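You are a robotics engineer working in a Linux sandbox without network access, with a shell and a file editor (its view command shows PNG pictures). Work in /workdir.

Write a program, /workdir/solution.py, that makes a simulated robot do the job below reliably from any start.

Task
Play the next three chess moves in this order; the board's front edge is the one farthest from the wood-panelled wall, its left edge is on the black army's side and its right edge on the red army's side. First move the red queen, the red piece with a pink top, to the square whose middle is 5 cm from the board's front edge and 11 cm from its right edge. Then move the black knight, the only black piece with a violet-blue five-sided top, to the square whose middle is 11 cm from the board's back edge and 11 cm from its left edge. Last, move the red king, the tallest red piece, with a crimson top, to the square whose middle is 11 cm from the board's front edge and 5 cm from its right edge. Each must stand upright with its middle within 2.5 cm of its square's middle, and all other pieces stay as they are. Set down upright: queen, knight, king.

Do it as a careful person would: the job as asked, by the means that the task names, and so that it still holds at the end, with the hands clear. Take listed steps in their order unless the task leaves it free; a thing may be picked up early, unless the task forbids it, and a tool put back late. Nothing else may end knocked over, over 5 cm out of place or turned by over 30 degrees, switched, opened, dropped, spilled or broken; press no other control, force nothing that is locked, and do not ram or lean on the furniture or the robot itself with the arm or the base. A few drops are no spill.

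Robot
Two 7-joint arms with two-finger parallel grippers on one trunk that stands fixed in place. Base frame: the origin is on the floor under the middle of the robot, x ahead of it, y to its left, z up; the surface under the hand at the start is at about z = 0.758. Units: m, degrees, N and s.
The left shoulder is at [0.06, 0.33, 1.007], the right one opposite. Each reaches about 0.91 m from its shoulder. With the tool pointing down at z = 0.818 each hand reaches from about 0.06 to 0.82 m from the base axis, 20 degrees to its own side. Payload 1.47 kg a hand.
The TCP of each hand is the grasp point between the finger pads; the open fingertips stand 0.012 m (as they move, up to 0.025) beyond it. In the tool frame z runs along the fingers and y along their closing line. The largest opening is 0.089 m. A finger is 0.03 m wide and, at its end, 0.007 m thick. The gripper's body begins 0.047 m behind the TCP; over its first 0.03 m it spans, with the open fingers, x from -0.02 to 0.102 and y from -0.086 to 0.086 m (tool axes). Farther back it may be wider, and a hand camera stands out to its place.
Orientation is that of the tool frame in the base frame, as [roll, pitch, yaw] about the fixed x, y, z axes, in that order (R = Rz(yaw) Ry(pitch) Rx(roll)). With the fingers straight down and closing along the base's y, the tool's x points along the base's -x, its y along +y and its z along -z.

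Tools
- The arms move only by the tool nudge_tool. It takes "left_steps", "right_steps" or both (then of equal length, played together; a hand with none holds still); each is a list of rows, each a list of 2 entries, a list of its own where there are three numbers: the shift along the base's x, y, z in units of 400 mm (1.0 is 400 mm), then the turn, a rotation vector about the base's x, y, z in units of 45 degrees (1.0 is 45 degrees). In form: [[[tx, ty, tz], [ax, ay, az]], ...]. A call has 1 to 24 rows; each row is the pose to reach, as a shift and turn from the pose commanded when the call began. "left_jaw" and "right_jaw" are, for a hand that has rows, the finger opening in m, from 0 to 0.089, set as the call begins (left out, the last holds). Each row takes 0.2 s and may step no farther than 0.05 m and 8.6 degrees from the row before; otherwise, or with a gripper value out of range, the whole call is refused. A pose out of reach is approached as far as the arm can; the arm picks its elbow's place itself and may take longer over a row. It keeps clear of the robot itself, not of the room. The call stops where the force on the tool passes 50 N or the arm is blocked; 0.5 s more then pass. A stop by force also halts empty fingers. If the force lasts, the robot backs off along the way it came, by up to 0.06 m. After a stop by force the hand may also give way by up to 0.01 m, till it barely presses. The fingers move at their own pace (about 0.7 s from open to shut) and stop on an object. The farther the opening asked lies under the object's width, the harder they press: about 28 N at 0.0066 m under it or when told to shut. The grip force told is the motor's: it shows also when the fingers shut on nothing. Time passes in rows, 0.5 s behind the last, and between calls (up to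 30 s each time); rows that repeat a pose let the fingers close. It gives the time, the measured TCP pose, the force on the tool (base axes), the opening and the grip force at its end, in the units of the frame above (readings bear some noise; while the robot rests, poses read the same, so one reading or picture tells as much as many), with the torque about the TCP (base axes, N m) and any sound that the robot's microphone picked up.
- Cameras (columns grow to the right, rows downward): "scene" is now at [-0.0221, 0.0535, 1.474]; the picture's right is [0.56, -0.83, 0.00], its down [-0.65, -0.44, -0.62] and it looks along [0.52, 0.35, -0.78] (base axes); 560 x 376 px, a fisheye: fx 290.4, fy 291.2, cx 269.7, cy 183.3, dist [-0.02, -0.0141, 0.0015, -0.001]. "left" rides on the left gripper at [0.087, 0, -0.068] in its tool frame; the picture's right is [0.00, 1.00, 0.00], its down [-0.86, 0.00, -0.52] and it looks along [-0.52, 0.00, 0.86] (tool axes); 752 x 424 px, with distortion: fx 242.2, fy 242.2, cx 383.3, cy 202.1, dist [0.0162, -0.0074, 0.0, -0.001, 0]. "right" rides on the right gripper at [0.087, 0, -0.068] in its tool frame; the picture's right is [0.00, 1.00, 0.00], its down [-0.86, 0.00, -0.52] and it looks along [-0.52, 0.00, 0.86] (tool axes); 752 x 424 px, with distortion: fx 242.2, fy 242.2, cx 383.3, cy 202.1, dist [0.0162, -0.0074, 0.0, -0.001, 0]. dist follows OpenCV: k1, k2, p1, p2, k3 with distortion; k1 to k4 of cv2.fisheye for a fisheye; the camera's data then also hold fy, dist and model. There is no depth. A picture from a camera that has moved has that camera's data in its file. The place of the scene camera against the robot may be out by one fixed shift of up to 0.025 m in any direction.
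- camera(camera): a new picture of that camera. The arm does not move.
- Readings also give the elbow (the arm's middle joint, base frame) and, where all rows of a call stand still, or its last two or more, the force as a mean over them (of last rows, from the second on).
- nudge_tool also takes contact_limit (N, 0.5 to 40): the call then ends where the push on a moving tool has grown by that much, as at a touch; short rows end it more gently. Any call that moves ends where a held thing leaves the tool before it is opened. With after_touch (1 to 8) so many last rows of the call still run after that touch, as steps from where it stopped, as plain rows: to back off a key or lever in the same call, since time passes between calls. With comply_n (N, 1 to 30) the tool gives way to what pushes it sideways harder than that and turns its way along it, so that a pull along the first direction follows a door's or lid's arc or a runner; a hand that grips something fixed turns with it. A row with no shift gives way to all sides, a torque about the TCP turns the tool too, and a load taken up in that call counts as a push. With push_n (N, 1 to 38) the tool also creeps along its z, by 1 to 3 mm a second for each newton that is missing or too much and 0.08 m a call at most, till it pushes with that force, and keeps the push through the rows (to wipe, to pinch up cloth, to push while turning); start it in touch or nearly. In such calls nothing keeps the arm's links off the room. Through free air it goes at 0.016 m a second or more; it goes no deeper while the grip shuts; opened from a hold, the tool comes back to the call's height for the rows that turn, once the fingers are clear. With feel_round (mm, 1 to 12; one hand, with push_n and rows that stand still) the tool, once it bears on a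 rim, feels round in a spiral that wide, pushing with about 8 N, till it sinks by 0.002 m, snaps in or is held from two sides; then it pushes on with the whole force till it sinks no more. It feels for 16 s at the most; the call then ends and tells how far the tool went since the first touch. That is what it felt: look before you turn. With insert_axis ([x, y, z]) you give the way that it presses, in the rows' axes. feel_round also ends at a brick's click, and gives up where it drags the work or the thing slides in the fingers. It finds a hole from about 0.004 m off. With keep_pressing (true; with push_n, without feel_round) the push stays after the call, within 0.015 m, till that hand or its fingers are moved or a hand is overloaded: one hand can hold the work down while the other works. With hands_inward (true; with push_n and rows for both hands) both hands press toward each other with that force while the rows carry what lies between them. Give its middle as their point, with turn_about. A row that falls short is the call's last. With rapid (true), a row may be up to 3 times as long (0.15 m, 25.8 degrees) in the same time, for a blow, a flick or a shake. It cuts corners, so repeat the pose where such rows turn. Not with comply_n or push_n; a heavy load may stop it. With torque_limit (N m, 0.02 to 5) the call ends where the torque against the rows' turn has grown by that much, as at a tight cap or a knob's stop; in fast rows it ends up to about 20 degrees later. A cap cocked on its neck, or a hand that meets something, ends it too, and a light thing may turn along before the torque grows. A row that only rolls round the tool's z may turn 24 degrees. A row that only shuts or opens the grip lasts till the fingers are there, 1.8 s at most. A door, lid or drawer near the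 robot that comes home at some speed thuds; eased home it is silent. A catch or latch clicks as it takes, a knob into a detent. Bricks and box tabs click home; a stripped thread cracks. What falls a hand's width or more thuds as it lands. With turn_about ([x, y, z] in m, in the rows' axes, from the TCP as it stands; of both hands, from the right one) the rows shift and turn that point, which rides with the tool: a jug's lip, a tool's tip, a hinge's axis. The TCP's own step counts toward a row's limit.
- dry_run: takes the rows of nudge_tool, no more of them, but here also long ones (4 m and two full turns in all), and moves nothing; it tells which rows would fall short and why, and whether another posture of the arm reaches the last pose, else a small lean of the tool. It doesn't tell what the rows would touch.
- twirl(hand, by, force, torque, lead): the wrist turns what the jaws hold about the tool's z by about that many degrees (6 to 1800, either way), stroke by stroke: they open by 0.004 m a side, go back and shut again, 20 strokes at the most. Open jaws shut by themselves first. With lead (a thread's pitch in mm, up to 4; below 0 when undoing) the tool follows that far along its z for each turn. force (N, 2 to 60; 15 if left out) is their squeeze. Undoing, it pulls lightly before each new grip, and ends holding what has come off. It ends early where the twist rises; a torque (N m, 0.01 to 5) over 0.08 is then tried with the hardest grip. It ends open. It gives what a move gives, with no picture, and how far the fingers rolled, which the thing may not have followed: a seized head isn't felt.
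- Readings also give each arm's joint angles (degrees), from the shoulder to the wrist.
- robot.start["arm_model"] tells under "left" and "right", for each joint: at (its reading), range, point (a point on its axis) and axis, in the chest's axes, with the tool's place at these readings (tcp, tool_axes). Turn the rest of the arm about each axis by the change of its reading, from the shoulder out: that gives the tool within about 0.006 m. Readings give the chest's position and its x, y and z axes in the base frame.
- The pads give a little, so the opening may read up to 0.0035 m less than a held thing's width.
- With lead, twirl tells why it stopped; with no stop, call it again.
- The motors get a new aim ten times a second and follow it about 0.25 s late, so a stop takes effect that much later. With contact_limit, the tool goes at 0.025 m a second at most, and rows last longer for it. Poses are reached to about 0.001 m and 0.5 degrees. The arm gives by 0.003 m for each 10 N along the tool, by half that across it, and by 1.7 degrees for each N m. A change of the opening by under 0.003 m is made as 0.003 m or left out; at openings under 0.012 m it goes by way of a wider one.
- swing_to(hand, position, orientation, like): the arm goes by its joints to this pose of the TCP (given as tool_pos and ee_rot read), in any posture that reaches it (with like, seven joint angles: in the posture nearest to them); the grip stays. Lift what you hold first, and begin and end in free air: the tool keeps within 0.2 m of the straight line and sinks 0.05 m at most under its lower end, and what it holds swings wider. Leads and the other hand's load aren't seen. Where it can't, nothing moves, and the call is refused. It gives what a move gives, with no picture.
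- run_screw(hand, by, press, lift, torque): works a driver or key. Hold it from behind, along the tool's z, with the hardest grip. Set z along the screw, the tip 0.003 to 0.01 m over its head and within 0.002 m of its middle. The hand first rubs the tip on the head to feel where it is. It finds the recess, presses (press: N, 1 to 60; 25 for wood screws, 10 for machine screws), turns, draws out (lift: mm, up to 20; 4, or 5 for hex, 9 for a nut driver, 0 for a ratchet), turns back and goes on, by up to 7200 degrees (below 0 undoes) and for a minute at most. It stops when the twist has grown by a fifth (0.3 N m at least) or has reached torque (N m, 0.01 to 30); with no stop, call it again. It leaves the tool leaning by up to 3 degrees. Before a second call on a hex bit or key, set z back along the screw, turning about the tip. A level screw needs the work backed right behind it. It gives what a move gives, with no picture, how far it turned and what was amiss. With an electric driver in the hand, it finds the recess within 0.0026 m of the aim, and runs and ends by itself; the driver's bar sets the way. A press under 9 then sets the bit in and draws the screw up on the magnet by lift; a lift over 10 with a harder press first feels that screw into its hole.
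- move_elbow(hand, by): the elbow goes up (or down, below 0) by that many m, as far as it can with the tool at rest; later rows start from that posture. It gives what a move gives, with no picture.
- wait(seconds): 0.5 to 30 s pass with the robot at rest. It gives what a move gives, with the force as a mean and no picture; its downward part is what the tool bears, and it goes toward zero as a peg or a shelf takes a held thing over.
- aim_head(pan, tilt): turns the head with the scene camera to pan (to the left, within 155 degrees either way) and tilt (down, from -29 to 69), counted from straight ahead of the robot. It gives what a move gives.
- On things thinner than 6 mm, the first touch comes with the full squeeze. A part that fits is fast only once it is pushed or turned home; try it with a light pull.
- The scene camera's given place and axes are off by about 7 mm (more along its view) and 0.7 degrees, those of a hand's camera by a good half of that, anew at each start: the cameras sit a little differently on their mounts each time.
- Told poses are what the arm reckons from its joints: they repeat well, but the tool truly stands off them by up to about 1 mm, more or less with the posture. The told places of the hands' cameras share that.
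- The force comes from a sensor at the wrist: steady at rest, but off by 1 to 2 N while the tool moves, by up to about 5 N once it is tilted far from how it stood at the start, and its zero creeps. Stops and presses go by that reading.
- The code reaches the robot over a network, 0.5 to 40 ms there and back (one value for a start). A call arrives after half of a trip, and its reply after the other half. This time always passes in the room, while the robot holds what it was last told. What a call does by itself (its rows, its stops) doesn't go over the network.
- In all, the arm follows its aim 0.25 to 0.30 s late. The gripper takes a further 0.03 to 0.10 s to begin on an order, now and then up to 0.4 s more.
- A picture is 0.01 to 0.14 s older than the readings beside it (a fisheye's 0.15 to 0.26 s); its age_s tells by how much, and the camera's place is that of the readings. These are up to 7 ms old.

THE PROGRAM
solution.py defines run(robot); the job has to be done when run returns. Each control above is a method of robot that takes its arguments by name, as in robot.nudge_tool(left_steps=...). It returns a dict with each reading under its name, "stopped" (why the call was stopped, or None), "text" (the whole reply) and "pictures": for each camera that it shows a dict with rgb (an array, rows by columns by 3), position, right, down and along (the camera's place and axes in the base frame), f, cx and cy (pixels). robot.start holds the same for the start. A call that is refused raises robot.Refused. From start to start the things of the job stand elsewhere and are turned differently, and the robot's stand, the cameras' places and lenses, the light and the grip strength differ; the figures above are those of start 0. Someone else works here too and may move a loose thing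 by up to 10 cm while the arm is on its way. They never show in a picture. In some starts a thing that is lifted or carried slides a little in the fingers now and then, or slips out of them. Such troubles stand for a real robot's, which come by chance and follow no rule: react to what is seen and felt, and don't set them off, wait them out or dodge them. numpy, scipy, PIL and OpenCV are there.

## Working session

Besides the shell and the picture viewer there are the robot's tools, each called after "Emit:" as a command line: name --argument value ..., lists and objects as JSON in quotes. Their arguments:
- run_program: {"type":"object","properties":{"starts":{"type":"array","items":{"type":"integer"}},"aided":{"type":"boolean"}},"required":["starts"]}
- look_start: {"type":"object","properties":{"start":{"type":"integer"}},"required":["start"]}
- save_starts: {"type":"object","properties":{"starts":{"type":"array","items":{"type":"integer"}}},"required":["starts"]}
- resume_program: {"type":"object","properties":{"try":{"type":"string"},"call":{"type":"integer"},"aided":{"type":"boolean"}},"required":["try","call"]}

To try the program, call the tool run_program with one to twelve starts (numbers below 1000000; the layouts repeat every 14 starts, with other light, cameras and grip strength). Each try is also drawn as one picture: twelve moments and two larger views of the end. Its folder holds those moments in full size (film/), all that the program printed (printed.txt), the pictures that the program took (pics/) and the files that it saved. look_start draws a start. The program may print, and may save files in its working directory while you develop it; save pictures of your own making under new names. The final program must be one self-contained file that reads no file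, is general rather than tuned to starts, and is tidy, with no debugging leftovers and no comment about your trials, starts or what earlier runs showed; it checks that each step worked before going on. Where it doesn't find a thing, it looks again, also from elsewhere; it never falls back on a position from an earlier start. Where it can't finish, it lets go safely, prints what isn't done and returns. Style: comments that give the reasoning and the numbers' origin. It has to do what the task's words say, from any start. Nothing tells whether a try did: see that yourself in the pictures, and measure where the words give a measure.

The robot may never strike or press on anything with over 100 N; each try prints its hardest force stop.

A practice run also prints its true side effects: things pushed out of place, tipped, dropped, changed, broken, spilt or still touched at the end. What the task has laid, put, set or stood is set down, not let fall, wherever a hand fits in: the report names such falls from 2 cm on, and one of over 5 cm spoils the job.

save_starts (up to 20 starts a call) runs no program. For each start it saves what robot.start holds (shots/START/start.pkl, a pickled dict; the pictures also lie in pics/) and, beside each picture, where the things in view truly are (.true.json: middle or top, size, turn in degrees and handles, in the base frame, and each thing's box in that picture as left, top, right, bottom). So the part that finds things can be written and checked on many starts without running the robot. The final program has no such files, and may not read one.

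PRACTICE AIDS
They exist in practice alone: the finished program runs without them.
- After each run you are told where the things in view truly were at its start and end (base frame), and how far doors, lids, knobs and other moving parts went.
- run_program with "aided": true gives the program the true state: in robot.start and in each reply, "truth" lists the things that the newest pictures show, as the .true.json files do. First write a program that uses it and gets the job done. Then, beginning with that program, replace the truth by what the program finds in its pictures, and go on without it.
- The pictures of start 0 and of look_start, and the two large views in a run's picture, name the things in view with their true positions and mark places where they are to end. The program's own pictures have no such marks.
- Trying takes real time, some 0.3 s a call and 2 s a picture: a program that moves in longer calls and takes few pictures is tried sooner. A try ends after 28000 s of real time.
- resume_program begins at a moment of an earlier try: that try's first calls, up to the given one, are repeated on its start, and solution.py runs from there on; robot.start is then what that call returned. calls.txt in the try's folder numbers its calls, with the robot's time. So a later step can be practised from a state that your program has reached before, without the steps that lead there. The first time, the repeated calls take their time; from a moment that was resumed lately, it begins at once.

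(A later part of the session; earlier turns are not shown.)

Emit:
run_program --starts '[0,1,3,4,5,6,7,8,9,10,11,13]' --aided true

```text
start 0: the program ran to its end; ended at 60 s after 47 calls; force stops 0; side effects: none; picture: runs/003_start0/film.png
truly, at the start (base frame, m): chess queen middle [0.714, -0.052, 0.801], turned -31.0 degrees; chess square g5 top [0.63, 0.034, 0.778], turned -90.0 degrees; chess knight middle [0.656, 0.097, 0.798], turned -78.0 degrees; chess square d4 top [0.712, 0.066, 0.778], turned -90.0 degrees; chess king middle [0.685, -0.051, 0.803], turned -48.0 degrees; chess square e7 top [0.686, -0.022, 0.778], turned -90.0 degrees; chess knight middle [0.632, -0.053, 0.798], turned -60.0 degrees; chess rook middle [0.604, -0.052, 0.795], turned -91.0 degrees; chess bishop middle [0.657, -0.05, 0.798], turned -4.0 degrees; chess pawn middle [0.628, -0.022, 0.793], turned -140.0 degrees; chess pawn middle [0.604, -0.021, 0.793], turned -98.0 degrees; chess pawn middle [0.656, -0.021, 0.793], turned -35.0 degrees; chess bishop middle [0.743, -0.052, 0.798], turned -32.0 degrees; chess knight middle [0.773, -0.05, 0.798], turned -32.0 degrees; chess pawn middle [0.741, -0.021, 0.793], turned -20.0 degrees; chess board middle [0.701, -0.013, 0.769], turned -90.0 degrees
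truly, at the end (base frame, m): chess square g5 top [0.63, 0.034, 0.778], turned -90.0 degrees; chess knight middle [0.656, 0.097, 0.798], turned -78.0 degrees; chess square d4 top [0.712, 0.066, 0.778], turned -90.0 degrees; chess king middle [0.685, -0.051, 0.803], turned -48.0 degrees; chess square e7 top [0.686, -0.022, 0.778], turned -90.0 degrees; usb plug middle [0.573, 0.278, 0.762], turned -124.0 degrees; chess rook middle [0.596, 0.148, 0.795], turned -90.0 degrees; chess pawn middle [0.601, 0.12, 0.793], turned -52.0 degrees; chess bishop middle [0.659, 0.147, 0.798], turned 2.0 degrees; chess pawn middle [0.627, 0.12, 0.793], turned 60.0 degrees; chess king middle [0.686, 0.154, 0.803], turned -10.0 degrees; chess pawn middle [0.654, 0.122, 0.793], turned -60.0 degrees; usb lead middle [0.722, 0.357, 0.76]; chess pawn middle [0.681, 0.121, 0.793], turned 0.0 degrees; chess rook middle [0.604, -0.052, 0.795], turned -91.0 degrees; chess knight middle [0.632, -0.053, 0.798], turned -60.0 degrees
go left [0.45 0.33 1.02] 11 [-0.5  0.5 -0.3] [-0.3  0.3 -0.1] [18.9, -18.0, -16.6, 125.7, -5.4, 71.5, -85.2] None
go left [0.45 0.33 1.02] 11 [-0.1  0.  -0.2] [ 0.2 -0.4  0.2] [1.6, -28.7, -1.3, 139.7, -1.0, 54.0, 0.9] None
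go right [ 0.45 -0.33  1.02] 11 [-0.3  0.1 -0.3] [ 0.2  0.  -0.2] [-43.7, -22.0, 37.6, 125.1, 13.7, 73.2, -102.1] None
go right [ 0.45 -0.33  1.02] 11 [ 0.6  0.3 -0.4] [ 0.6  0.4 -0.2] [-56.3, -42.9, 44.7, 137.3, 36.5, 64.6, -29.5] None
go left [0.6278 0.0816 0.971 ] 7 [0.3 0.9 0.8] [0.3 0.9 0.8] [13.6, 13.0, 10.5, 109.4, -4.0, 33.0, 2.7] None
go left [0.6579 0.0244 0.9622] 7 [-0.   0.3  0.6] [0.1 0.4 0.7] [32.1, 35.8, -1.1, 70.3, -14.0, 67.4, 67.1] None
go left [0.5947 0.0961 0.8978] 8 [-0.7  0.  -0.3] [-0.3 -0.2 -0. ] [51.3, 18.3, -39.6, 130.5, -56.0, -19.0, 55.6] None
go left [0.6903 0.0983 0.9622] 8 [-0.4 -0.1  0.5] [-0.3 -0.1  0.2] [-15.1, 46.0, 51.6, 69.9, -23.7, 69.3, -48.6] None
go left [0.6681 0.064  0.9375] 7 [-0.2  0.5  0.2] [-0.3 -0.2  0.4] [-0.8, 38.3, 35.5, 76.8, -24.2, 63.7, 12.9] None
go left [0.45 0.33 1.02] 8 [ 0.   0.2 -0.1] [ 0.   0.1 -0.2] [-26.1, -31.2, 22.2, 139.4, 15.6, 55.7, -12.4] None
go right [0.6323 0.0098 0.971 ] 9 [-0.1  0.   0.1] [ 0.3  0.2 -0.3] [-99.5, -38.3, 116.2, 94.7, 48.6, 47.4, -28.4] None
go right [6.963e-01 9.000e-04 9.622e-01] 7 [-0.   1.2  1.1] [0.4 0.5 0.4] [-141.1, -57.1, 137.1, 42.0, 49.4, 85.3, -74.5] None
go right [ 0.6011 -0.0087  0.8978] 8 [ 0.3 -0.  -0. ] [ 0.3 -0.  -0. ] [-104.4, -28.2, 138.7, 114.1, 97.2, 8.1, -79.4] None
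go right [0.6551 0.0703 0.9622] 8 [-0.  -0.6 -1.2] [-0.3 -0.1 -0.2] [-120.3, -64.0, 114.3, 42.1, 44.5, 84.2, 46.4] None
go right [0.67   0.0322 0.9375] 7 [ 0.6 -0.2 -0.5] [ 0.5 -0.  -0.4] [-124.4, -57.8, 124.0, 53.5, 47.0, 78.7, -17.3] None
go right [ 0.45 -0.33  1.02] 10 [-0.4  0.2 -0.5] [ 0.3  0.3 -0.3] [-55.5, -42.6, 44.1, 137.5, 36.4, 64.3, -29.3] None

start 1: the program ran to its end; ended at 57 s after 47 calls; force stops 0; side effects: none; picture: runs/003_start1/film.png
truly, at the start (base frame, m): chess queen middle [0.714, -0.152, 0.801], turned -31.0 degrees; chess square g5 top [0.63, -0.066, 0.778], turned -90.0 degrees; chess knight middle [0.656, -0.003, 0.798], turned -78.0 degrees; chess square d4 top [0.712, -0.034, 0.778], turned -90.0 degrees; chess king middle [0.685, -0.151, 0.803], turned -48.0 degrees; chess square e7 top [0.686, -0.122, 0.778], turned -90.0 degrees; chess rook middle [0.604, -0.152, 0.795], turned -91.0 degrees; chess knight middle [0.632, -0.153, 0.798], turned -60.0 degrees; chess bishop middle [0.657, -0.15, 0.798], turned -4.0 degrees; chess pawn middle [0.604, -0.121, 0.793], turned -98.0 degrees; chess pawn middle [0.628, -0.122, 0.793], turned -140.0 degrees; chess rook middle [0.596, 0.048, 0.795], turned -90.0 degrees; chess pawn middle [0.656, -0.121, 0.793], turned -35.0 degrees; usb plug middle [0.573, 0.178, 0.762], turned -124.0 degrees; chess pawn middle [0.601, 0.02, 0.793], turned -52.0 degrees; chess bishop middle [0.743, -0.152, 0.798], turned -32.0 degrees
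truly, at the end (base frame, m): chess square g5 top [0.63, -0.066, 0.778], turned -90.0 degrees; chess knight middle [0.656, -0.003, 0.798], turned -78.0 degrees; chess square d4 top [0.712, -0.034, 0.778], turned -90.0 degrees; chess king middle [0.685, -0.151, 0.803], turned -48.0 degrees; chess square e7 top [0.686, -0.122, 0.778], turned -90.0 degrees; usb plug middle [0.573, 0.178, 0.762], turned -124.0 degrees; chess rook middle [0.604, -0.152, 0.795], turned -91.0 degrees; chess knight middle [0.632, -0.153, 0.798], turned -60.0 degrees; chess pawn middle [0.604, -0.121, 0.793], turned -98.0 degrees; chess bishop middle [0.657, -0.15, 0.798], turned -4.0 degrees; chess pawn middle [0.628, -0.122, 0.793], turned -140.0 degrees; chess pawn middle [0.656, -0.121, 0.793], turned -35.0 degrees; usb lead middle [0.722, 0.257, 0.76]; chess rook middle [0.596, 0.048, 0.795], turned -90.0 degrees; chess pawn middle [0.601, 0.02, 0.793], turned -52.0 degrees; chess board middle [0.701, -0.113, 0.769], turned -90.0 degrees
truly, parts that move: chess board half turns from 0 (shut) to 180 (open) degrees: 0 at the start, 0 to 0 on the way, 0 at the end
go left [0.45 0.33 1.02] 11 [ 0.1  0.4 -0.1] [ 0.1  0.4 -0.1] [19.0, -17.7, -16.7, 125.5, -5.5, 71.7, -85.2] None
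go left [0.45 0.33 1.02] 11 [-0.1  0.7 -0.2] [ 0.   0.6 -0.3] [1.7, -28.5, -1.6, 139.5, -1.0, 54.3, 0.6] None
go right [ 0.45 -0.33  1.02] 11 [-0.1  0.  -0.1] [-0.1  0.  -0.1] [-114.9, 32.0, 127.3, 124.6, -25.8, 77.3, -67.1] None
go right [ 0.45 -0.33  1.02] 11 [ 0.1 -0.3 -0.1] [ 0.1 -0.2 -0.4] [-142.3, 34.2, 148.4, 138.8, -23.1, 57.9, 18.8] None
go left [ 0.6323 -0.0098  0.971 ] 9 [-0.3  1.5 -0.1] [-0.2  1.5 -0. ] [18.3, 21.7, 14.1, 97.8, -8.6, 36.4, 5.2] None
go left [ 0.6551 -0.0703  0.9622] 7 [-0.   0.7 -0.1] [-0.   0.9 -0.2] [38.5, 50.6, -0.9, 45.7, -13.0, 76.6, 64.5] None
go left [0.6011 0.0087 0.8978] 8 [ 0.5  0.6 -0.1] [ 0.4  0.4 -0.2] [35.6, 21.2, -13.1, 122.9, -44.7, -12.2, 42.2] None
go left [ 6.963e-01 -9.000e-04  9.622e-01] 8 [ 0.1  0.1 -0.4] [-0.1  0.2 -0.2] [3.5, 59.7, 53.9, 43.8, -33.1, 80.6, -49.3] None
go left [ 0.67   -0.0322  0.9375] 7 [ 0.3  0.7 -1. ] [-0.   0.5 -0. ] [9.7, 52.9, 42.9, 55.2, -35.1, 74.3, 13.8] None
go left [0.45 0.33 1.02] 10 [-0.5  0.6  0. ] [-0.2  0.2 -0.2] [-34.8, -33.6, 29.3, 139.1, 21.1, 57.1, -17.2] None
go right [ 0.6278 -0.0816  0.971 ] 7 [ 0.2 -0.  -0.2] [ 0.2  0.7 -0.4] [-127.6, -14.9, 149.3, 109.3, 13.6, 33.4, -9.2] None
go right [ 0.6903 -0.0983  0.9622] 7 [-0.4  0.1 -0.9] [-0.1  0.5 -0.2] [-143.7, -40.0, 147.3, 68.7, 36.1, 73.2, -77.4] None
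go right [ 0.5947 -0.0961  0.8978] 8 [-0.2 -0.6 -0.8] [ 0.4  0.5 -0.4] [-117.7, -18.6, 148.6, 119.9, 112.3, 0.6, -99.4] None
go right [ 0.6579 -0.0244  0.9622] 8 [-0.2  0.4 -0.8] [-0.1  0.3 -0.3] [-111.9, -54.4, 112.7, 68.3, 38.8, 74.4, 41.9] None
go right [ 0.6681 -0.064   0.9375] 7 [-0.1  0.1 -0. ] [-0.3  0.4 -0.4] [-122.1, -45.3, 126.5, 75.7, 39.0, 68.7, -19.6] None
go right [ 0.45 -0.33  1.02] 8 [-0.5  0.5 -1.1] [-0.1  0.6 -0.7] [-50.2, -39.6, 40.7, 138.1, 32.3, 61.8, -26.2] None

start 3: the program ran to its end; ended at 60 s after 47 calls; force stops 0; side effects: none; picture: runs/003_start3/film.png
truly, at the start (base frame, m): chess queen middle [0.714, -0.052, 0.801], turned -31.0 degrees; chess square g5 top [0.63, 0.034, 0.778], turned -90.0 degrees; chess knight middle [0.656, 0.097, 0.798], turned -78.0 degrees; chess square d4 top [0.712, 0.066, 0.778], turned -90.0 degrees; chess king middle [0.685, -0.051, 0.803], turned -48.0 degrees; chess square e7 top [0.686, -0.022, 0.778], turned -90.0 degrees; chess rook middle [0.596, 0.148, 0.795], turned -90.0 degrees; chess pawn middle [0.601, 0.12, 0.793], turned -52.0 degrees; chess pawn middle [0.627, 0.12, 0.793], turned 60.0 degrees; chess bishop middle [0.659, 0.147, 0.798], turned 2.0 degrees; chess pawn middle [0.654, 0.122, 0.793], turned -60.0 degrees; usb plug middle [0.573, 0.278, 0.762], turned -124.0 degrees; chess king middle [0.686, 0.154, 0.803], turned -10.0 degrees; chess pawn middle [0.681, 0.121, 0.793], turned 0.0 degrees; chess pawn middle [0.604, -0.021, 0.793], turned -98.0 degrees; chess queen middle [0.712, 0.155, 0.801], turned -60.0 degrees
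truly, at the end (base frame, m): chess square g5 top [0.63, 0.034, 0.778], turned -90.0 degrees; chess knight middle [0.656, 0.097, 0.798], turned -78.0 degrees; chess square d4 top [0.712, 0.066, 0.778], turned -90.0 degrees; chess king middle [0.685, -0.051, 0.803], turned -48.0 degrees; chess square e7 top [0.686, -0.022, 0.778], turned -90.0 degrees; usb plug middle [0.573, 0.278, 0.762], turned -124.0 degrees; chess rook middle [0.596, 0.148, 0.795], turned -90.0 degrees; chess pawn middle [0.601, 0.12, 0.793], turned -52.0 degrees; chess bishop middle [0.659, 0.147, 0.798], turned 2.0 degrees; chess pawn middle [0.627, 0.12, 0.793], turned 60.0 degrees; chess king middle [0.686, 0.154, 0.803], turned -10.0 degrees; chess pawn middle [0.654, 0.122, 0.793], turned -60.0 degrees; usb lead middle [0.722, 0.357, 0.76]; chess pawn middle [0.681, 0.121, 0.793], turned 0.0 degrees; chess rook middle [0.604, -0.052, 0.795], turned -91.0 degrees; chess knight middle [0.632, -0.053, 0.798], turned -60.0 degrees
go left [0.45 0.33 1.02] 11 [-0.4  0.4  0. ] [-0.3  0.2  0.2] [0.5, -17.1, -0.4, 125.7, -0.2, 71.3, -89.8] None
go left [0.45 0.33 1.02] 11 [-0.4  0.2 -0.3] [-0.4  0.1 -0.2] [-13.5, -29.5, 11.6, 139.8, 7.9, 54.3, -6.4] None
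go right [ 0.45 -0.33  1.02] 11 [ 0.2 -0.2  0.1] [ 0.   0.1 -0.1] [53.0, -24.9, -44.8, 124.6, -17.9, 74.7, -74.0] None
go right [ 0.45 -0.33  1.02] 11 [-0.2  0.3 -0.4] [-0.2  0.3 -0.3] [28.3, -31.8, -24.0, 139.5, -16.9, 55.8, 13.5] None
go left [0.6278 0.0816 0.971 ] 7 [-0.   1.   0.8] [-0.1  0.9  0.6] [-1.6, 14.1, 26.8, 109.7, -11.2, 33.0, 7.8] None
go left [0.6579 0.0244 0.9622] 7 [0.1 0.2 0.1] [0.1 0.3 0. ] [23.2, 36.6, 12.5, 69.6, -22.6, 69.3, 71.4] None
go left [0.5947 0.0961 0.8978] 8 [-1.1 -0.1  0.1] [-0.7 -0.3  0.4] [43.8, 15.6, -28.7, 133.9, -39.6, -16.8, 38.3] None
go left [0.6903 0.0983 0.9622] 8 [-1.   0.4  0. ] [-1.   0.4  0.2] [-15.0, 45.7, 51.0, 70.1, -22.8, 69.1, -48.7] None
go left [0.6681 0.064  0.9375] 7 [0.2 0.3 1.1] [0.  0.4 0.8] [-1.6, 38.9, 36.8, 76.4, -25.1, 64.4, 13.1] None
go left [0.45 0.33 1.02] 8 [ 0.7  0.3 -0.5] [ 0.7  0.3 -0.6] [-27.7, -31.4, 23.5, 139.3, 16.5, 55.8, -13.6] None
go right [0.6323 0.0098 0.971 ] 9 [-0.5  0.8 -1. ] [-0.4 -0.4 -0. ] [44.1, 22.0, -15.4, 97.6, 9.7, 36.6, -6.3] None
go right [6.963e-01 9.000e-04 9.622e-01] 7 [-0.2 -0.1 -0.5] [-0.3  0.1 -0.2] [23.2, 51.5, 0.4, 44.1, 13.1, 77.7, -64.1] None
go right [ 0.6011 -0.0087  0.8978] 8 [0.4 0.4 0.3] [0.4 0.5 0.4] [27.3, 21.1, 11.4, 122.7, 44.6, -11.6, -41.8] None
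go right [0.6551 0.0703 0.9622] 8 [-0.  -0.5 -0.8] [ 0.2 -0.3  0. ] [57.9, 60.2, -54.8, 43.1, 34.0, 81.2, 49.1] None
go right [0.67   0.0322 0.9375] 7 [ 0.4 -0.2  0.2] [ 0.1 -0.2  0.2] [51.5, 53.0, -43.0, 54.9, 35.2, 74.5, -13.8] None
go right [ 0.45 -0.33  1.02] 10 [-0.1  0.  -0.8] [ 0.   0.1 -0.6] [59.1, -45.0, -46.2, 137.2, -39.2, 66.2, 31.5] None

start 4: the program ran to its end; ended at 62 s after 47 calls; force stops 0; side effects: none; picture: runs/003_start4/film.png
truly, at the start (base frame, m): chess queen middle [0.714, -0.152, 0.801], turned -31.0 degrees; chess square g5 top [0.63, -0.066, 0.778], turned -90.0 degrees; chess knight middle [0.656, -0.003, 0.798], turned -78.0 degrees; chess square d4 top [0.712, -0.034, 0.778], turned -90.0 degrees; chess king middle [0.685, -0.151, 0.803], turned -48.0 degrees; chess square e7 top [0.686, -0.122, 0.778], turned -90.0 degrees; chess rook middle [0.596, 0.048, 0.795], turned -90.0 degrees; chess pawn middle [0.601, 0.02, 0.793], turned -52.0 degrees; usb plug middle [0.573, 0.178, 0.762], turned -124.0 degrees; chess pawn middle [0.627, 0.02, 0.793], turned 60.0 degrees; chess bishop middle [0.659, 0.047, 0.798], turned 2.0 degrees; chess pawn middle [0.654, 0.022, 0.793], turned -60.0 degrees; chess king middle [0.686, 0.054, 0.803], turned -10.0 degrees; chess pawn middle [0.681, 0.021, 0.793], turned 0.0 degrees; chess rook middle [0.604, -0.152, 0.795], turned -91.0 degrees; chess queen middle [0.712, 0.055, 0.801], turned -60.0 degrees
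truly, at the end (base frame, m): chess square g5 top [0.63, -0.066, 0.778], turned -90.0 degrees; chess knight middle [0.656, -0.003, 0.798], turned -78.0 degrees; chess square d4 top [0.712, -0.034, 0.778], turned -90.0 degrees; chess king middle [0.685, -0.151, 0.803], turned -48.0 degrees; chess square e7 top [0.686, -0.122, 0.778], turned -90.0 degrees; usb plug middle [0.573, 0.178, 0.762], turned -124.0 degrees; chess rook middle [0.604, -0.152, 0.795], turned -91.0 degrees; chess knight middle [0.632, -0.153, 0.798], turned -60.0 degrees; chess pawn middle [0.604, -0.121, 0.793], turned -98.0 degrees; chess bishop middle [0.657, -0.15, 0.798], turned -4.0 degrees; chess pawn middle [0.628, -0.122, 0.793], turned -140.0 degrees; chess pawn middle [0.656, -0.121, 0.793], turned -35.0 degrees; usb lead middle [0.722, 0.257, 0.76]; chess rook middle [0.596, 0.048, 0.795], turned -90.0 degrees; chess pawn middle [0.601, 0.02, 0.793], turned -52.0 degrees; chess board middle [0.701, -0.113, 0.769], turned -90.0 degrees
truly, parts that move: chess board half turns from 0 (shut) to 180 (open) degrees: 0 at the start, 0 to 0 on the way, 0 at the end
go left [0.45 0.33 1.02] 11 [0.  1.  0.3] [0.1 0.3 0.2] [19.4, -17.8, -17.1, 125.5, -5.4, 71.7, -85.3] None
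go left [0.45 0.33 1.02] 11 [ 0.2 -0.3  0.3] [ 0.3 -0.2  0.5] [2.0, -28.8, -1.7, 139.8, -1.1, 53.9, 0.9] None
go right [ 0.45 -0.33  1.02] 11 [ 0.4  0.1 -0.1] [ 0.1  0.5 -0.2] [51.6, -24.6, -43.8, 124.8, -17.2, 74.2, -74.8] None
go right [ 0.45 -0.33  1.02] 11 [ 0.1  0.2 -0.1] [ 0.1  0.1 -0.2] [27.5, -31.5, -23.4, 139.3, -16.3, 55.8, 13.1] None
go left [ 0.6323 -0.0098  0.971 ] 9 [0.3 0.9 0.8] [0.2 0.9 0.8] [18.4, 21.9, 14.0, 97.4, -8.6, 36.7, 5.4] None
go left [ 0.6551 -0.0703  0.9622] 7 [0.2 0.6 0.3] [0.2 0.8 0.7] [38.4, 51.5, -0.8, 43.9, -12.8, 78.0, 64.2] None
go left [0.6011 0.0087 0.8978] 8 [-0.  -0.4  0.6] [-0.  -0.3  0.6] [36.1, 21.2, -13.6, 122.9, -44.7, -12.4, 42.5] None
go left [ 6.963e-01 -9.000e-04  9.622e-01] 8 [ 0.7 -0.  -0.2] [ 0.6 -0.1 -0.3] [4.1, 60.3, 53.9, 42.3, -33.2, 81.4, -49.4] None
go left [ 0.67   -0.0322  0.9375] 7 [0.8 0.8 0.9] [0.7 0.7 0.6] [11.1, 52.3, 40.0, 54.7, -32.7, 74.0, 12.8] None
go left [0.45 0.33 1.02] 10 [0.1 0.4 0.5] [0.4 0.  0.3] [-35.0, -33.4, 29.4, 138.9, 21.2, 57.2, -17.2] None
go right [ 0.6278 -0.0816  0.971 ] 7 [-0.3  0.6  0.5] [-0.3  0.5  0.1] [39.8, 13.3, -17.1, 109.7, 6.8, 32.7, -4.5] None
go right [ 0.6903 -0.0983  0.9622] 7 [-0.2  0.2  0.1] [-0.3 -0.2  0. ] [20.3, 36.0, -6.7, 70.2, 18.6, 68.1, -69.5] None
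go right [ 0.5947 -0.0961  0.8978] 8 [0.1 0.7 0.5] [0.1 0.7 0.5] [-14.0, 23.0, 52.6, 127.0, 68.0, -23.2, -70.8] None
go right [ 0.6579 -0.0244  0.9622] 8 [0.7 0.8 0.5] [0.2 1.1 0.6] [62.5, 46.1, -51.5, 69.7, 23.3, 69.1, 48.7] None
go right [ 0.6681 -0.064   0.9375] 7 [-0.4  0.9 -0.4] [-0.3  0.9 -0.3] [48.8, 39.1, -36.8, 76.2, 25.1, 64.5, -13.0] None
go right [ 0.45 -0.33  1.02] 8 [-1.7  1.2 -0.7] [-0.7  0.5 -0.3] [47.3, -38.3, -38.5, 138.4, -30.0, 60.7, 24.2] None

start 5: the program ran to its end; ended at 60 s after 47 calls; force stops 0; side effects: none; picture: runs/003_start5/film.png
truly, at the start (base frame, m): chess queen middle [0.714, -0.102, 0.801], turned -31.0 degrees; chess square g5 top [0.63, -0.016, 0.778], turned -90.0 degrees; chess knight middle [0.656, 0.047, 0.798], turned -78.0 degrees; chess square d4 top [0.712, 0.016, 0.778], turned -90.0 degrees; chess king middle [0.685, -0.101, 0.803], turned -48.0 degrees; chess square e7 top [0.686, -0.072, 0.778], turned -90.0 degrees; chess rook middle [0.596, 0.098, 0.795], turned -90.0 degrees; chess pawn middle [0.601, 0.07, 0.793], turned -52.0 degrees; chess pawn middle [0.627, 0.07, 0.793], turned 60.0 degrees; chess bishop middle [0.659, 0.097, 0.798], turned 2.0 degrees; usb plug middle [0.573, 0.228, 0.762], turned -124.0 degrees; chess pawn middle [0.654, 0.072, 0.793], turned -60.0 degrees; chess king middle [0.686, 0.104, 0.803], turned -10.0 degrees; chess rook middle [0.604, -0.102, 0.795], turned -91.0 degrees; chess pawn middle [0.681, 0.071, 0.793], turned 0.0 degrees; chess pawn middle [0.604, -0.071, 0.793], turned -98.0 degrees
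truly, at the end (base frame, m): chess square g5 top [0.63, -0.016, 0.778], turned -90.0 degrees; chess knight middle [0.656, 0.047, 0.798], turned -78.0 degrees; chess square d4 top [0.712, 0.016, 0.778], turned -90.0 degrees; chess king middle [0.685, -0.101, 0.803], turned -48.0 degrees; chess square e7 top [0.686, -0.072, 0.778], turned -90.0 degrees; usb plug middle [0.573, 0.228, 0.762], turned -124.0 degrees; chess rook middle [0.596, 0.098, 0.795], turned -90.0 degrees; chess rook middle [0.604, -0.102, 0.795], turned -91.0 degrees; chess knight middle [0.632, -0.103, 0.798], turned -60.0 degrees; usb lead middle [0.722, 0.307, 0.76]; chess pawn middle [0.601, 0.07, 0.793], turned -52.0 degrees; chess pawn middle [0.604, -0.071, 0.793], turned -98.0 degrees; chess bishop middle [0.657, -0.1, 0.798], turned -4.0 degrees; chess bishop middle [0.659, 0.097, 0.798], turned 2.0 degrees; chess pawn middle [0.628, -0.072, 0.793], turned -140.0 degrees; chess pawn middle [0.627, 0.07, 0.793], turned 60.0 degrees
go left [0.45 0.33 1.02] 11 [-0.3  0.4  0.2] [-0.2  0.1  0.3] [22.4, -18.3, -19.6, 125.6, -6.5, 71.7, -84.4] None
go left [0.45 0.33 1.02] 11 [-0.2 -0.1 -0.3] [-0.2 -0.2 -0.1] [4.4, -28.7, -3.7, 139.6, -2.6, 54.2, 2.3] None
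go right [ 0.45 -0.33  1.02] 11 [ 0.  -0.3  0.5] [ 0.1 -0.3  0.6] [40.6, -21.3, -35.1, 125.2, -12.5, 72.9, -79.1] None
go right [ 0.45 -0.33  1.02] 11 [-0.5  0.6 -0.1] [-0.3  0.6  0.1] [19.3, -30.1, -16.5, 139.5, -11.1, 55.0, 9.0] None
go left [0.63   0.0361 0.971 ] 8 [0.3 1.4 1.2] [0.2 1.4 0.8] [18.4, 16.8, 9.6, 104.3, -4.9, 34.1, 3.4] None
go left [ 0.6564 -0.0229  0.9622] 7 [-0.2  1.1  1.1] [-0.3  1.3  0.7] [36.5, 41.8, -3.2, 60.6, -11.5, 70.9, 65.0] None
go left [0.5978 0.0527 0.8978] 8 [-0.5  0.6  1.2] [0.1 0.9 0.6] [40.1, 18.5, -22.5, 127.7, -48.1, -15.1, 46.1] None
go left [0.6934 0.0488 0.9622] 8 [-0.2  1.  -0.1] [-0.4  1.   0.9] [-10.3, 55.4, 61.2, 59.6, -35.7, 75.9, -44.9] None
go left [0.669  0.016  0.9375] 7 [-0.1  1.  -0.3] [-0.1  0.9 -0.3] [-0.7, 48.2, 48.0, 66.8, -36.5, 71.1, 16.8] None
go left [0.45 0.33 1.02] 9 [0.1 1.  0. ] [ 0.1  0.7 -0.3] [-41.5, -35.6, 34.4, 138.6, 25.7, 58.9, -21.1] None
go right [ 0.63   -0.0361  0.971 ] 8 [-0.2 -0.5  0.5] [-0.3 -0.5  0.5] [32.0, 16.6, -5.2, 104.4, 2.6, 34.0, -1.5] None
go right [ 0.6934 -0.0488  0.9622] 7 [ 0.  -0.3  0.7] [-0.1 -0.1 -0.1] [16.8, 42.0, 5.1, 60.6, 10.4, 70.7, -64.6] None
go right [ 0.5978 -0.0527  0.8978] 8 [ 0.1  0.1 -0. ] [0.1 0.3 0.1] [15.3, 18.3, 21.0, 128.3, 44.3, -14.8, -42.3] None
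go right [0.6564 0.0229 0.9622] 8 [ 0.1 -0.2 -0.4] [-0.1  0.3  0. ] [64.5, 55.4, -60.6, 59.3, 35.4, 75.8, 45.0] None
go right [ 0.669  -0.016   0.9375] 7 [ 0.2 -0.2 -0. ] [-0.3  0.3 -0.2] [55.0, 47.9, -47.5, 67.1, 36.2, 70.6, -16.9] None
go right [ 0.45 -0.33  1.02] 9 [0.6 0.8 0.7] [0.6 0.9 0.7] [131.1, 38.6, -140.2, 137.7, 30.8, 61.7, -24.9] None

start 6: the program ran to its end; ended at 60 s after 47 calls; force stops 0; side effects: none; picture: runs/003_start6/film.png
truly, at the start (base frame, m): chess queen middle [0.714, -0.052, 0.801], turned -31.0 degrees; chess square g5 top [0.63, 0.034, 0.778], turned -90.0 degrees; chess knight middle [0.656, 0.097, 0.798], turned -78.0 degrees; chess square d4 top [0.712, 0.066, 0.778], turned -90.0 degrees; chess king middle [0.685, -0.051, 0.803], turned -48.0 degrees; chess square e7 top [0.686, -0.022, 0.778], turned -90.0 degrees; chess rook middle [0.596, 0.148, 0.795], turned -90.0 degrees; chess pawn middle [0.601, 0.12, 0.793], turned -52.0 degrees; usb plug middle [0.573, 0.278, 0.762], turned -124.0 degrees; chess pawn middle [0.627, 0.12, 0.793], turned 60.0 degrees; chess bishop middle [0.659, 0.147, 0.798], turned 2.0 degrees; chess pawn middle [0.654, 0.122, 0.793], turned -60.0 degrees; chess king middle [0.686, 0.154, 0.803], turned -10.0 degrees; chess pawn middle [0.681, 0.121, 0.793], turned 0.0 degrees; chess queen middle [0.712, 0.155, 0.801], turned -60.0 degrees; chess pawn middle [0.708, 0.12, 0.793], turned 30.0 degrees
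truly, at the end (base frame, m): chess square g5 top [0.63, 0.034, 0.778], turned -90.0 degrees; chess knight middle [0.656, 0.097, 0.798], turned -78.0 degrees; chess square d4 top [0.712, 0.066, 0.778], turned -90.0 degrees; chess king middle [0.685, -0.051, 0.803], turned -48.0 degrees; chess square e7 top [0.686, -0.022, 0.778], turned -90.0 degrees; usb plug middle [0.573, 0.278, 0.762], turned -124.0 degrees; chess rook middle [0.596, 0.148, 0.795], turned -90.0 degrees; chess pawn middle [0.601, 0.12, 0.793], turned -52.0 degrees; chess bishop middle [0.659, 0.147, 0.798], turned 2.0 degrees; chess pawn middle [0.627, 0.12, 0.793], turned 60.0 degrees; chess king middle [0.686, 0.154, 0.803], turned -10.0 degrees; chess pawn middle [0.654, 0.122, 0.793], turned -60.0 degrees; usb lead middle [0.722, 0.357, 0.76]; chess pawn middle [0.681, 0.121, 0.793], turned 0.0 degrees; chess rook middle [0.604, -0.052, 0.795], turned -91.0 degrees; chess knight middle [0.632, -0.053, 0.798], turned -60.0 degrees
go left [0.45 0.33 1.02] 11 [-0.5 -0.3 -0.2] [0.1 0.2 0.1] [18.5, -17.7, -16.4, 125.5, -5.1, 71.6, -85.4] None
go left [0.45 0.33 1.02] 11 [-0.4  0.1  0.1] [-0.3  0.   0.3] [1.4, -28.9, -1.1, 139.9, -1.0, 53.9, 1.0] None
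go right [ 0.45 -0.33  1.02] 11 [-0.4  0.5  0. ] [-0.2  0.4 -0.5] [52.6, -25.0, -44.3, 124.9, -18.1, 74.4, -73.9] None
go right [ 0.45 -0.33  1.02] 11 [ 0.2 -0.4 -0.2] [ 0.2 -0.3 -0.2] [28.4, -31.7, -24.2, 139.2, -16.8, 56.0, 13.6] None
go left [0.6278 0.0816 0.971 ] 7 [ 0.2 -0.6 -0.2] [-0.2  0.6 -0.3] [13.3, 13.0, 10.9, 109.6, -4.2, 32.7, 2.6] None
go left [0.6579 0.0244 0.9622] 7 [0.5 0.9 0. ] [ 0.2  0.5 -0.3] [31.7, 35.7, -0.8, 70.6, -13.8, 67.1, 67.0] None
go left [0.5947 0.0961 0.8978] 8 [-0.8 -0.1 -0.4] [-0.3  0.  -0.3] [52.8, 18.7, -41.3, 130.4, -56.6, -19.4, 56.7] None
go left [0.6903 0.0983 0.9622] 8 [-0.2  0.1  0. ] [-0.3  0.1  0. ] [-15.2, 46.1, 51.7, 69.9, -23.6, 69.2, -48.3] None
go left [0.6681 0.064  0.9375] 7 [ 0.2  0.6 -0.2] [ 0.   0.3 -0.1] [-0.6, 38.6, 35.4, 76.3, -24.2, 64.2, 13.0] None
go left [0.45 0.33 1.02] 8 [-0.5  0.2  0.7] [ 0.   0.2 -0.3] [-26.5, -31.4, 22.5, 139.4, 15.9, 55.7, -12.8] None
go right [0.6323 0.0098 0.971 ] 9 [ 0.2 -1.   0.2] [ 0.2 -0.9  0.3] [44.0, 21.9, -15.3, 97.6, 9.2, 36.5, -6.0] None
go right [6.963e-01 9.000e-04 9.622e-01] 7 [ 0.1 -1.6  1.2] [-0.  -1.1  0.7] [22.9, 50.9, 0.6, 45.0, 13.0, 77.2, -64.6] None
go right [ 0.6011 -0.0087  0.8978] 8 [ 0.1 -0.9  0.4] [ 0.2 -0.7  0.4] [26.1, 21.1, 12.7, 122.9, 44.6, -11.9, -42.1] None
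go right [0.6551 0.0703 0.9622] 8 [ 0.2 -0.2 -0.5] [ 0.3 -0.2 -0.3] [57.8, 60.2, -54.6, 43.1, 33.6, 81.1, 48.9] None
go right [0.67   0.0322 0.9375] 7 [-0.1 -0.   0.3] [-0.1 -0.2  0.3] [51.1, 53.3, -42.8, 54.1, 35.1, 75.1, -13.5] None
go right [ 0.45 -0.33  1.02] 10 [-0.2 -0.3 -0.4] [ 0.1 -0.2 -0.2] [58.8, -44.6, -45.8, 137.2, -39.1, 66.2, 31.6] None

start 7: the program ran to its end; ended at 62 s after 47 calls; force stops 0; side effects: none; picture: runs/003_start7/film.png
truly, at the start (base frame, m): chess queen middle [0.714, -0.152, 0.801], turned -31.0 degrees; chess square g5 top [0.63, -0.066, 0.778], turned -90.0 degrees; chess knight middle [0.656, -0.003, 0.798], turned -78.0 degrees; chess square d4 top [0.712, -0.034, 0.778], turned -90.0 degrees; chess king middle [0.685, -0.151, 0.803], turned -48.0 degrees; chess square e7 top [0.686, -0.122, 0.778], turned -90.0 degrees; usb plug middle [0.573, 0.178, 0.762], turned -124.0 degrees; chess rook middle [0.596, 0.048, 0.795], turned -90.0 degrees; chess pawn middle [0.601, 0.02, 0.793], turned -52.0 degrees; chess bishop middle [0.659, 0.047, 0.798], turned 2.0 degrees; chess pawn middle [0.627, 0.02, 0.793], turned 60.0 degrees; chess king middle [0.686, 0.054, 0.803], turned -10.0 degrees; chess pawn middle [0.654, 0.022, 0.793], turned -60.0 degrees; chess rook middle [0.604, -0.152, 0.795], turned -91.0 degrees; chess queen middle [0.712, 0.056, 0.801], turned -60.0 degrees; chess knight middle [0.632, -0.153, 0.798], turned -60.0 degrees
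truly, at the end (base frame, m): chess square g5 top [0.63, -0.066, 0.778], turned -90.0 degrees; chess knight middle [0.656, -0.003, 0.798], turned -78.0 degrees; chess square d4 top [0.712, -0.034, 0.778], turned -90.0 degrees; chess king middle [0.685, -0.151, 0.803], turned -48.0 degrees; chess square e7 top [0.686, -0.122, 0.778], turned -90.0 degrees; usb plug middle [0.573, 0.178, 0.762], turned -124.0 degrees; chess rook middle [0.604, -0.152, 0.795], turned -91.0 degrees; chess knight middle [0.632, -0.153, 0.798], turned -60.0 degrees; chess pawn middle [0.604, -0.121, 0.793], turned -98.0 degrees; chess bishop middle [0.657, -0.15, 0.798], turned -4.0 degrees; chess pawn middle [0.628, -0.121, 0.793], turned -140.0 degrees; chess pawn middle [0.656, -0.121, 0.793], turned -35.0 degrees; usb lead middle [0.721, 0.257, 0.76]; chess rook middle [0.596, 0.048, 0.795], turned -90.0 degrees; chess pawn middle [0.601, 0.02, 0.793], turned -52.0 degrees; chess board middle [0.701, -0.113, 0.769], turned -90.0 degrees
truly, parts that move: chess board half turns from 0 (shut) to 180 (open) degrees: 0 at the start, 0 to 0 on the way, 0 at the end
go left [0.45 0.33 1.02] 11 [-0.7  0.3  0.1] [-0.4  0.4 -0.2] [64.6, -31.8, -52.6, 124.5, -25.4, 77.2, -67.6] None
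go left [0.45 0.33 1.02] 11 [0.2 0.3 0.2] [0.3 0.4 0.1] [36.8, -34.2, -30.9, 139.0, -22.7, 57.5, 18.3] None
go right [ 0.45 -0.33  1.02] 11 [-0.1  0.9 -0.4] [0.1 0.5 0. ] [58.1, -27.8, -48.4, 124.8, -21.0, 75.3, -71.3] None
go right [ 0.45 -0.33  1.02] 11 [-0.2  0.2  0. ] [-0.1  0.   0.1] [30.7, -32.3, -26.0, 139.1, -18.5, 56.5, 15.1] None
go left [ 0.6323 -0.0098  0.971 ] 9 [0.1 0.9 1.6] [0.2 0.9 1.7] [51.5, 23.0, -24.2, 97.2, 15.0, 37.3, -9.5] None
go left [ 0.6551 -0.0703  0.9622] 7 [ 0.2 -0.1  0. ] [ 0.2 -0.  -0.2] [51.5, 54.9, -33.3, 43.8, 14.3, 77.9, 54.8] None
go left [0.6011 0.0087 0.8978] 8 [ 0.2 -1.4 -0.1] [ 0.1 -1.4 -0.2] [30.9, 20.2, 0.9, 126.7, 5.3, -11.7, -4.7] None
go left [ 6.963e-01 -9.000e-04  9.622e-01] 8 [-0.6 -0.4 -0.4] [ 0.3  0.3 -0.4] [10.4, 54.7, 32.1, 43.7, -13.2, 77.9, -55.4] None
go left [ 0.67   -0.0322  0.9375] 7 [-0.   0.7 -0.3] [-0.2  0.4 -0.1] [21.4, 47.4, 17.7, 56.4, -14.2, 69.9, 5.9] None
go left [0.45 0.33 1.02] 10 [ 0.6 -0.3 -0.4] [ 1.1 -0.2 -0.5] [-3.6, -28.6, 3.1, 139.7, 2.2, 53.9, -1.8] None
go right [ 0.6278 -0.0816  0.971 ] 7 [-0.  -1.3  1.2] [-0.1 -1.2  0.9] [44.7, 13.7, -22.5, 109.5, 9.5, 33.1, -6.4] None
go right [ 0.6903 -0.0983  0.9622] 7 [-0.1  0.5 -0.5] [ 0.   0.4 -0.5] [23.1, 36.4, -11.0, 69.9, 21.6, 68.8, -70.9] None
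go right [ 0.5947 -0.0961  0.8978] 8 [-0.7  0.3 -0. ] [-0.6  0.6  0.2] [7.9, 15.1, 23.4, 134.8, 34.0, -16.7, -32.2] None
go right [ 0.6579 -0.0244  0.9622] 8 [-0.8  0.2 -1. ] [-0.8  0.3 -0.6] [67.3, 52.0, -63.5, 69.2, 34.9, 72.6, 43.5] None
go right [ 0.6681 -0.064   0.9375] 7 [-0.4  0.7 -0.4] [-0.3  0.5 -0.4] [55.8, 43.7, -49.4, 75.5, 35.1, 67.7, -17.9] None
go right [ 0.45 -0.33  1.02] 8 [0.3 0.8 0.2] [0.3 0.8 0.3] [131.8, 38.5, -140.7, 138.0, 30.6, 61.3, -24.9] None

start 8: the program ran to its end; ended at 59 s after 47 calls; force stops 0; side effects: none; picture: runs/003_start8/film.png
truly, at the start (base frame, m): chess queen middle [0.714, -0.102, 0.801], turned -31.0 degrees; chess square g5 top [0.63, -0.016, 0.778], turned -90.0 degrees; chess knight middle [0.656, 0.047, 0.798], turned -78.0 degrees; chess square d4 top [0.712, 0.016, 0.778], turned -90.0 degrees; chess king middle [0.685, -0.101, 0.803], turned -48.0 degrees; chess square e7 top [0.686, -0.072, 0.778], turned -90.0 degrees; chess rook middle [0.604, -0.102, 0.795], turned -91.0 degrees; chess knight middle [0.632, -0.103, 0.798], turned -60.0 degrees; chess bishop middle [0.657, -0.1, 0.798], turned -4.0 degrees; chess pawn middle [0.604, -0.071, 0.793], turned -98.0 degrees; chess pawn middle [0.628, -0.072, 0.793], turned -140.0 degrees; chess pawn middle [0.656, -0.071, 0.793], turned -35.0 degrees; chess bishop middle [0.743, -0.102, 0.798], turned -32.0 degrees; chess board middle [0.701, -0.063, 0.769], turned -90.0 degrees; chess rook middle [0.596, 0.098, 0.795], turned -90.0 degrees; chess pawn middle [0.741, -0.071, 0.793], turned -20.0 degrees
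truly, at the end (base frame, m): chess square g5 top [0.63, -0.016, 0.778], turned -90.0 degrees; chess knight middle [0.656, 0.047, 0.798], turned -78.0 degrees; chess square d4 top [0.712, 0.016, 0.778], turned -90.0 degrees; chess king middle [0.685, -0.101, 0.803], turned -48.0 degrees; chess square e7 top [0.686, -0.072, 0.778], turned -90.0 degrees; usb plug middle [0.573, 0.228, 0.762], turned -124.0 degrees; chess rook middle [0.596, 0.098, 0.795], turned -90.0 degrees; chess rook middle [0.604, -0.102, 0.795], turned -91.0 degrees; chess knight middle [0.632, -0.103, 0.798], turned -60.0 degrees; chess pawn middle [0.601, 0.07, 0.793], turned -52.0 degrees; usb lead middle [0.722, 0.307, 0.76]; chess pawn middle [0.604, -0.071, 0.793], turned -98.0 degrees; chess bishop middle [0.657, -0.1, 0.798], turned -4.0 degrees; chess bishop middle [0.659, 0.097, 0.798], turned 2.0 degrees; chess pawn middle [0.627, 0.07, 0.793], turned 60.0 degrees; chess pawn middle [0.628, -0.072, 0.793], turned -140.0 degrees
go left [0.45 0.33 1.02] 11 [-0.5 -0.2  0.2] [ 0.1 -0.6  0. ] [27.1, -18.7, -23.7, 125.4, -7.7, 71.9, -83.3] None
go left [0.45 0.33 1.02] 11 [ 0.2  0.4 -0.1] [0.3 0.5 0.4] [9.6, -29.0, -8.3, 139.6, -5.6, 54.3, 4.5] None
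go right [ 0.45 -0.33  1.02] 11 [ 0.3 -0.5  0.6] [0.4 0.  0.5] [-119.6, 28.8, 130.0, 124.4, -22.3, 76.1, -70.1] None
go right [ 0.45 -0.33  1.02] 11 [0.4 0.  0.7] [-0.1  0.   0.3] [-142.9, 34.0, 148.9, 138.7, -22.6, 57.9, 18.2] None
go left [0.63   0.0361 0.971 ] 8 [-0.5  1.1  0.2] [-0.4  0.9  0.5] [23.1, 16.6, 4.5, 104.4, -2.4, 34.0, 1.8] None
go left [ 0.6564 -0.0229  0.9622] 7 [-0.2  0.1  0. ] [-0.2  0.3 -0.2] [39.1, 42.2, -7.7, 60.3, -8.2, 70.8, 63.7] None
go left [0.5978 0.0527 0.8978] 8 [-0.   0.1  0.1] [-0.3  0.2 -0.1] [39.4, 18.2, -20.5, 129.1, -40.8, -15.1, 39.1] None
go left [0.6934 0.0488 0.9622] 8 [-0.5  0.1 -0.1] [-0.5  0.2  0.2] [-9.8, 54.9, 59.9, 59.6, -34.6, 75.4, -45.4] None
go left [0.669  0.016  0.9375] 7 [ 0.3 -0.2 -0. ] [0.4 0.  0.1] [0.3, 47.6, 46.4, 66.8, -35.5, 70.7, 16.5] None
go left [0.45 0.33 1.02] 9 [-0.5 -0.1 -0.1] [ 0.2 -0.1  0.1] [-39.9, -35.0, 33.3, 138.7, 24.4, 58.4, -19.6] None
go right [ 0.63   -0.0361  0.971 ] 8 [ 0.5  0.5 -0.3] [ 0.4  0.4 -0.1] [-126.6, -19.1, 151.1, 103.6, 15.5, 35.3, -10.1] None
go right [ 0.6934 -0.0488  0.9622] 7 [-0.1  1.2  0.4] [0.3 0.2 0.2] [-144.4, -45.5, 150.3, 58.4, 35.7, 76.5, -74.9] None
go right [ 0.5978 -0.0527  0.8978] 8 [-0.2 -0.8  0.4] [ 0.3 -0.4  0.8] [-116.0, -21.5, 149.8, 117.1, 104.8, 1.8, -91.5] None
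go right [0.6564 0.0229 0.9622] 8 [ 0.6 -0.1  0.3] [ 0.6 -0.1  0.6] [-114.4, -57.7, 114.6, 58.6, 39.9, 77.5, 43.4] None
go right [ 0.669  -0.016   0.9375] 7 [-0.5  1.3  0.6] [ 0.4 -0.2  0.4] [-123.1, -49.7, 128.0, 66.8, 40.4, 72.0, -18.5] None
go right [ 0.45 -0.33  1.02] 9 [-0.2 -0.5  1.2] [-0.2 -0.1  1.2] [-50.3, -39.5, 40.6, 137.6, 31.8, 62.3, -26.0] None

start 9: the program ran to its end; ended at 61 s after 47 calls; force stops 0; side effects: none; picture: runs/003_start9/film.png
truly, at the start (base frame, m): chess queen middle [0.714, -0.052, 0.801], turned -31.0 degrees; chess square g5 top [0.63, 0.034, 0.778], turned -90.0 degrees; chess knight middle [0.656, 0.097, 0.798], turned -78.0 degrees; chess square d4 top [0.712, 0.066, 0.778], turned -90.0 degrees; chess king middle [0.685, -0.051, 0.803], turned -48.0 degrees; chess square e7 top [0.686, -0.022, 0.778], turned -90.0 degrees; chess knight middle [0.632, -0.053, 0.798], turned -60.0 degrees; chess rook middle [0.604, -0.052, 0.795], turned -91.0 degrees; chess bishop middle [0.657, -0.05, 0.798], turned -4.0 degrees; chess pawn middle [0.604, -0.021, 0.793], turned -98.0 degrees; chess pawn middle [0.628, -0.022, 0.793], turned -140.0 degrees; chess pawn middle [0.656, -0.021, 0.793], turned -35.0 degrees; chess bishop middle [0.743, -0.052, 0.798], turned -32.0 degrees; chess board middle [0.701, -0.013, 0.769], turned -90.0 degrees; chess rook middle [0.596, 0.148, 0.795], turned -90.0 degrees; chess pawn middle [0.741, -0.021, 0.793], turned -20.0 degrees
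truly, at the end (base frame, m): chess square g5 top [0.63, 0.034, 0.778], turned -90.0 degrees; chess knight middle [0.656, 0.097, 0.798], turned -78.0 degrees; chess square d4 top [0.712, 0.066, 0.778], turned -90.0 degrees; chess king middle [0.685, -0.051, 0.803], turned -48.0 degrees; chess square e7 top [0.686, -0.022, 0.778], turned -90.0 degrees; usb plug middle [0.573, 0.278, 0.762], turned -124.0 degrees; chess rook middle [0.596, 0.148, 0.795], turned -90.0 degrees; chess pawn middle [0.601, 0.12, 0.793], turned -52.0 degrees; chess bishop middle [0.659, 0.147, 0.798], turned 2.0 degrees; chess pawn middle [0.627, 0.12, 0.793], turned 60.0 degrees; chess king middle [0.686, 0.154, 0.803], turned -10.0 degrees; chess pawn middle [0.654, 0.122, 0.793], turned -60.0 degrees; usb lead middle [0.722, 0.357, 0.76]; chess pawn middle [0.681, 0.121, 0.793], turned 0.0 degrees; chess rook middle [0.604, -0.052, 0.795], turned -91.0 degrees; chess knight middle [0.632, -0.053, 0.798], turned -60.0 degrees
go left [0.45 0.33 1.02] 11 [ 0.  -0.1  0. ] [ 0.  -0.1 -0.4] [18.6, -17.7, -16.4, 125.5, -5.0, 71.6, -85.7] None
go left [0.45 0.33 1.02] 11 [ 0.3 -0.3 -0.6] [ 0.   0.  -0.1] [1.4, -28.7, -1.1, 139.7, -1.0, 54.1, 0.6] None
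go right [ 0.45 -0.33  1.02] 11 [-0.3  0.1 -0.2] [-0.6  0.   0. ] [-41.6, -22.0, 35.9, 125.6, 13.2, 72.7, -101.9] None
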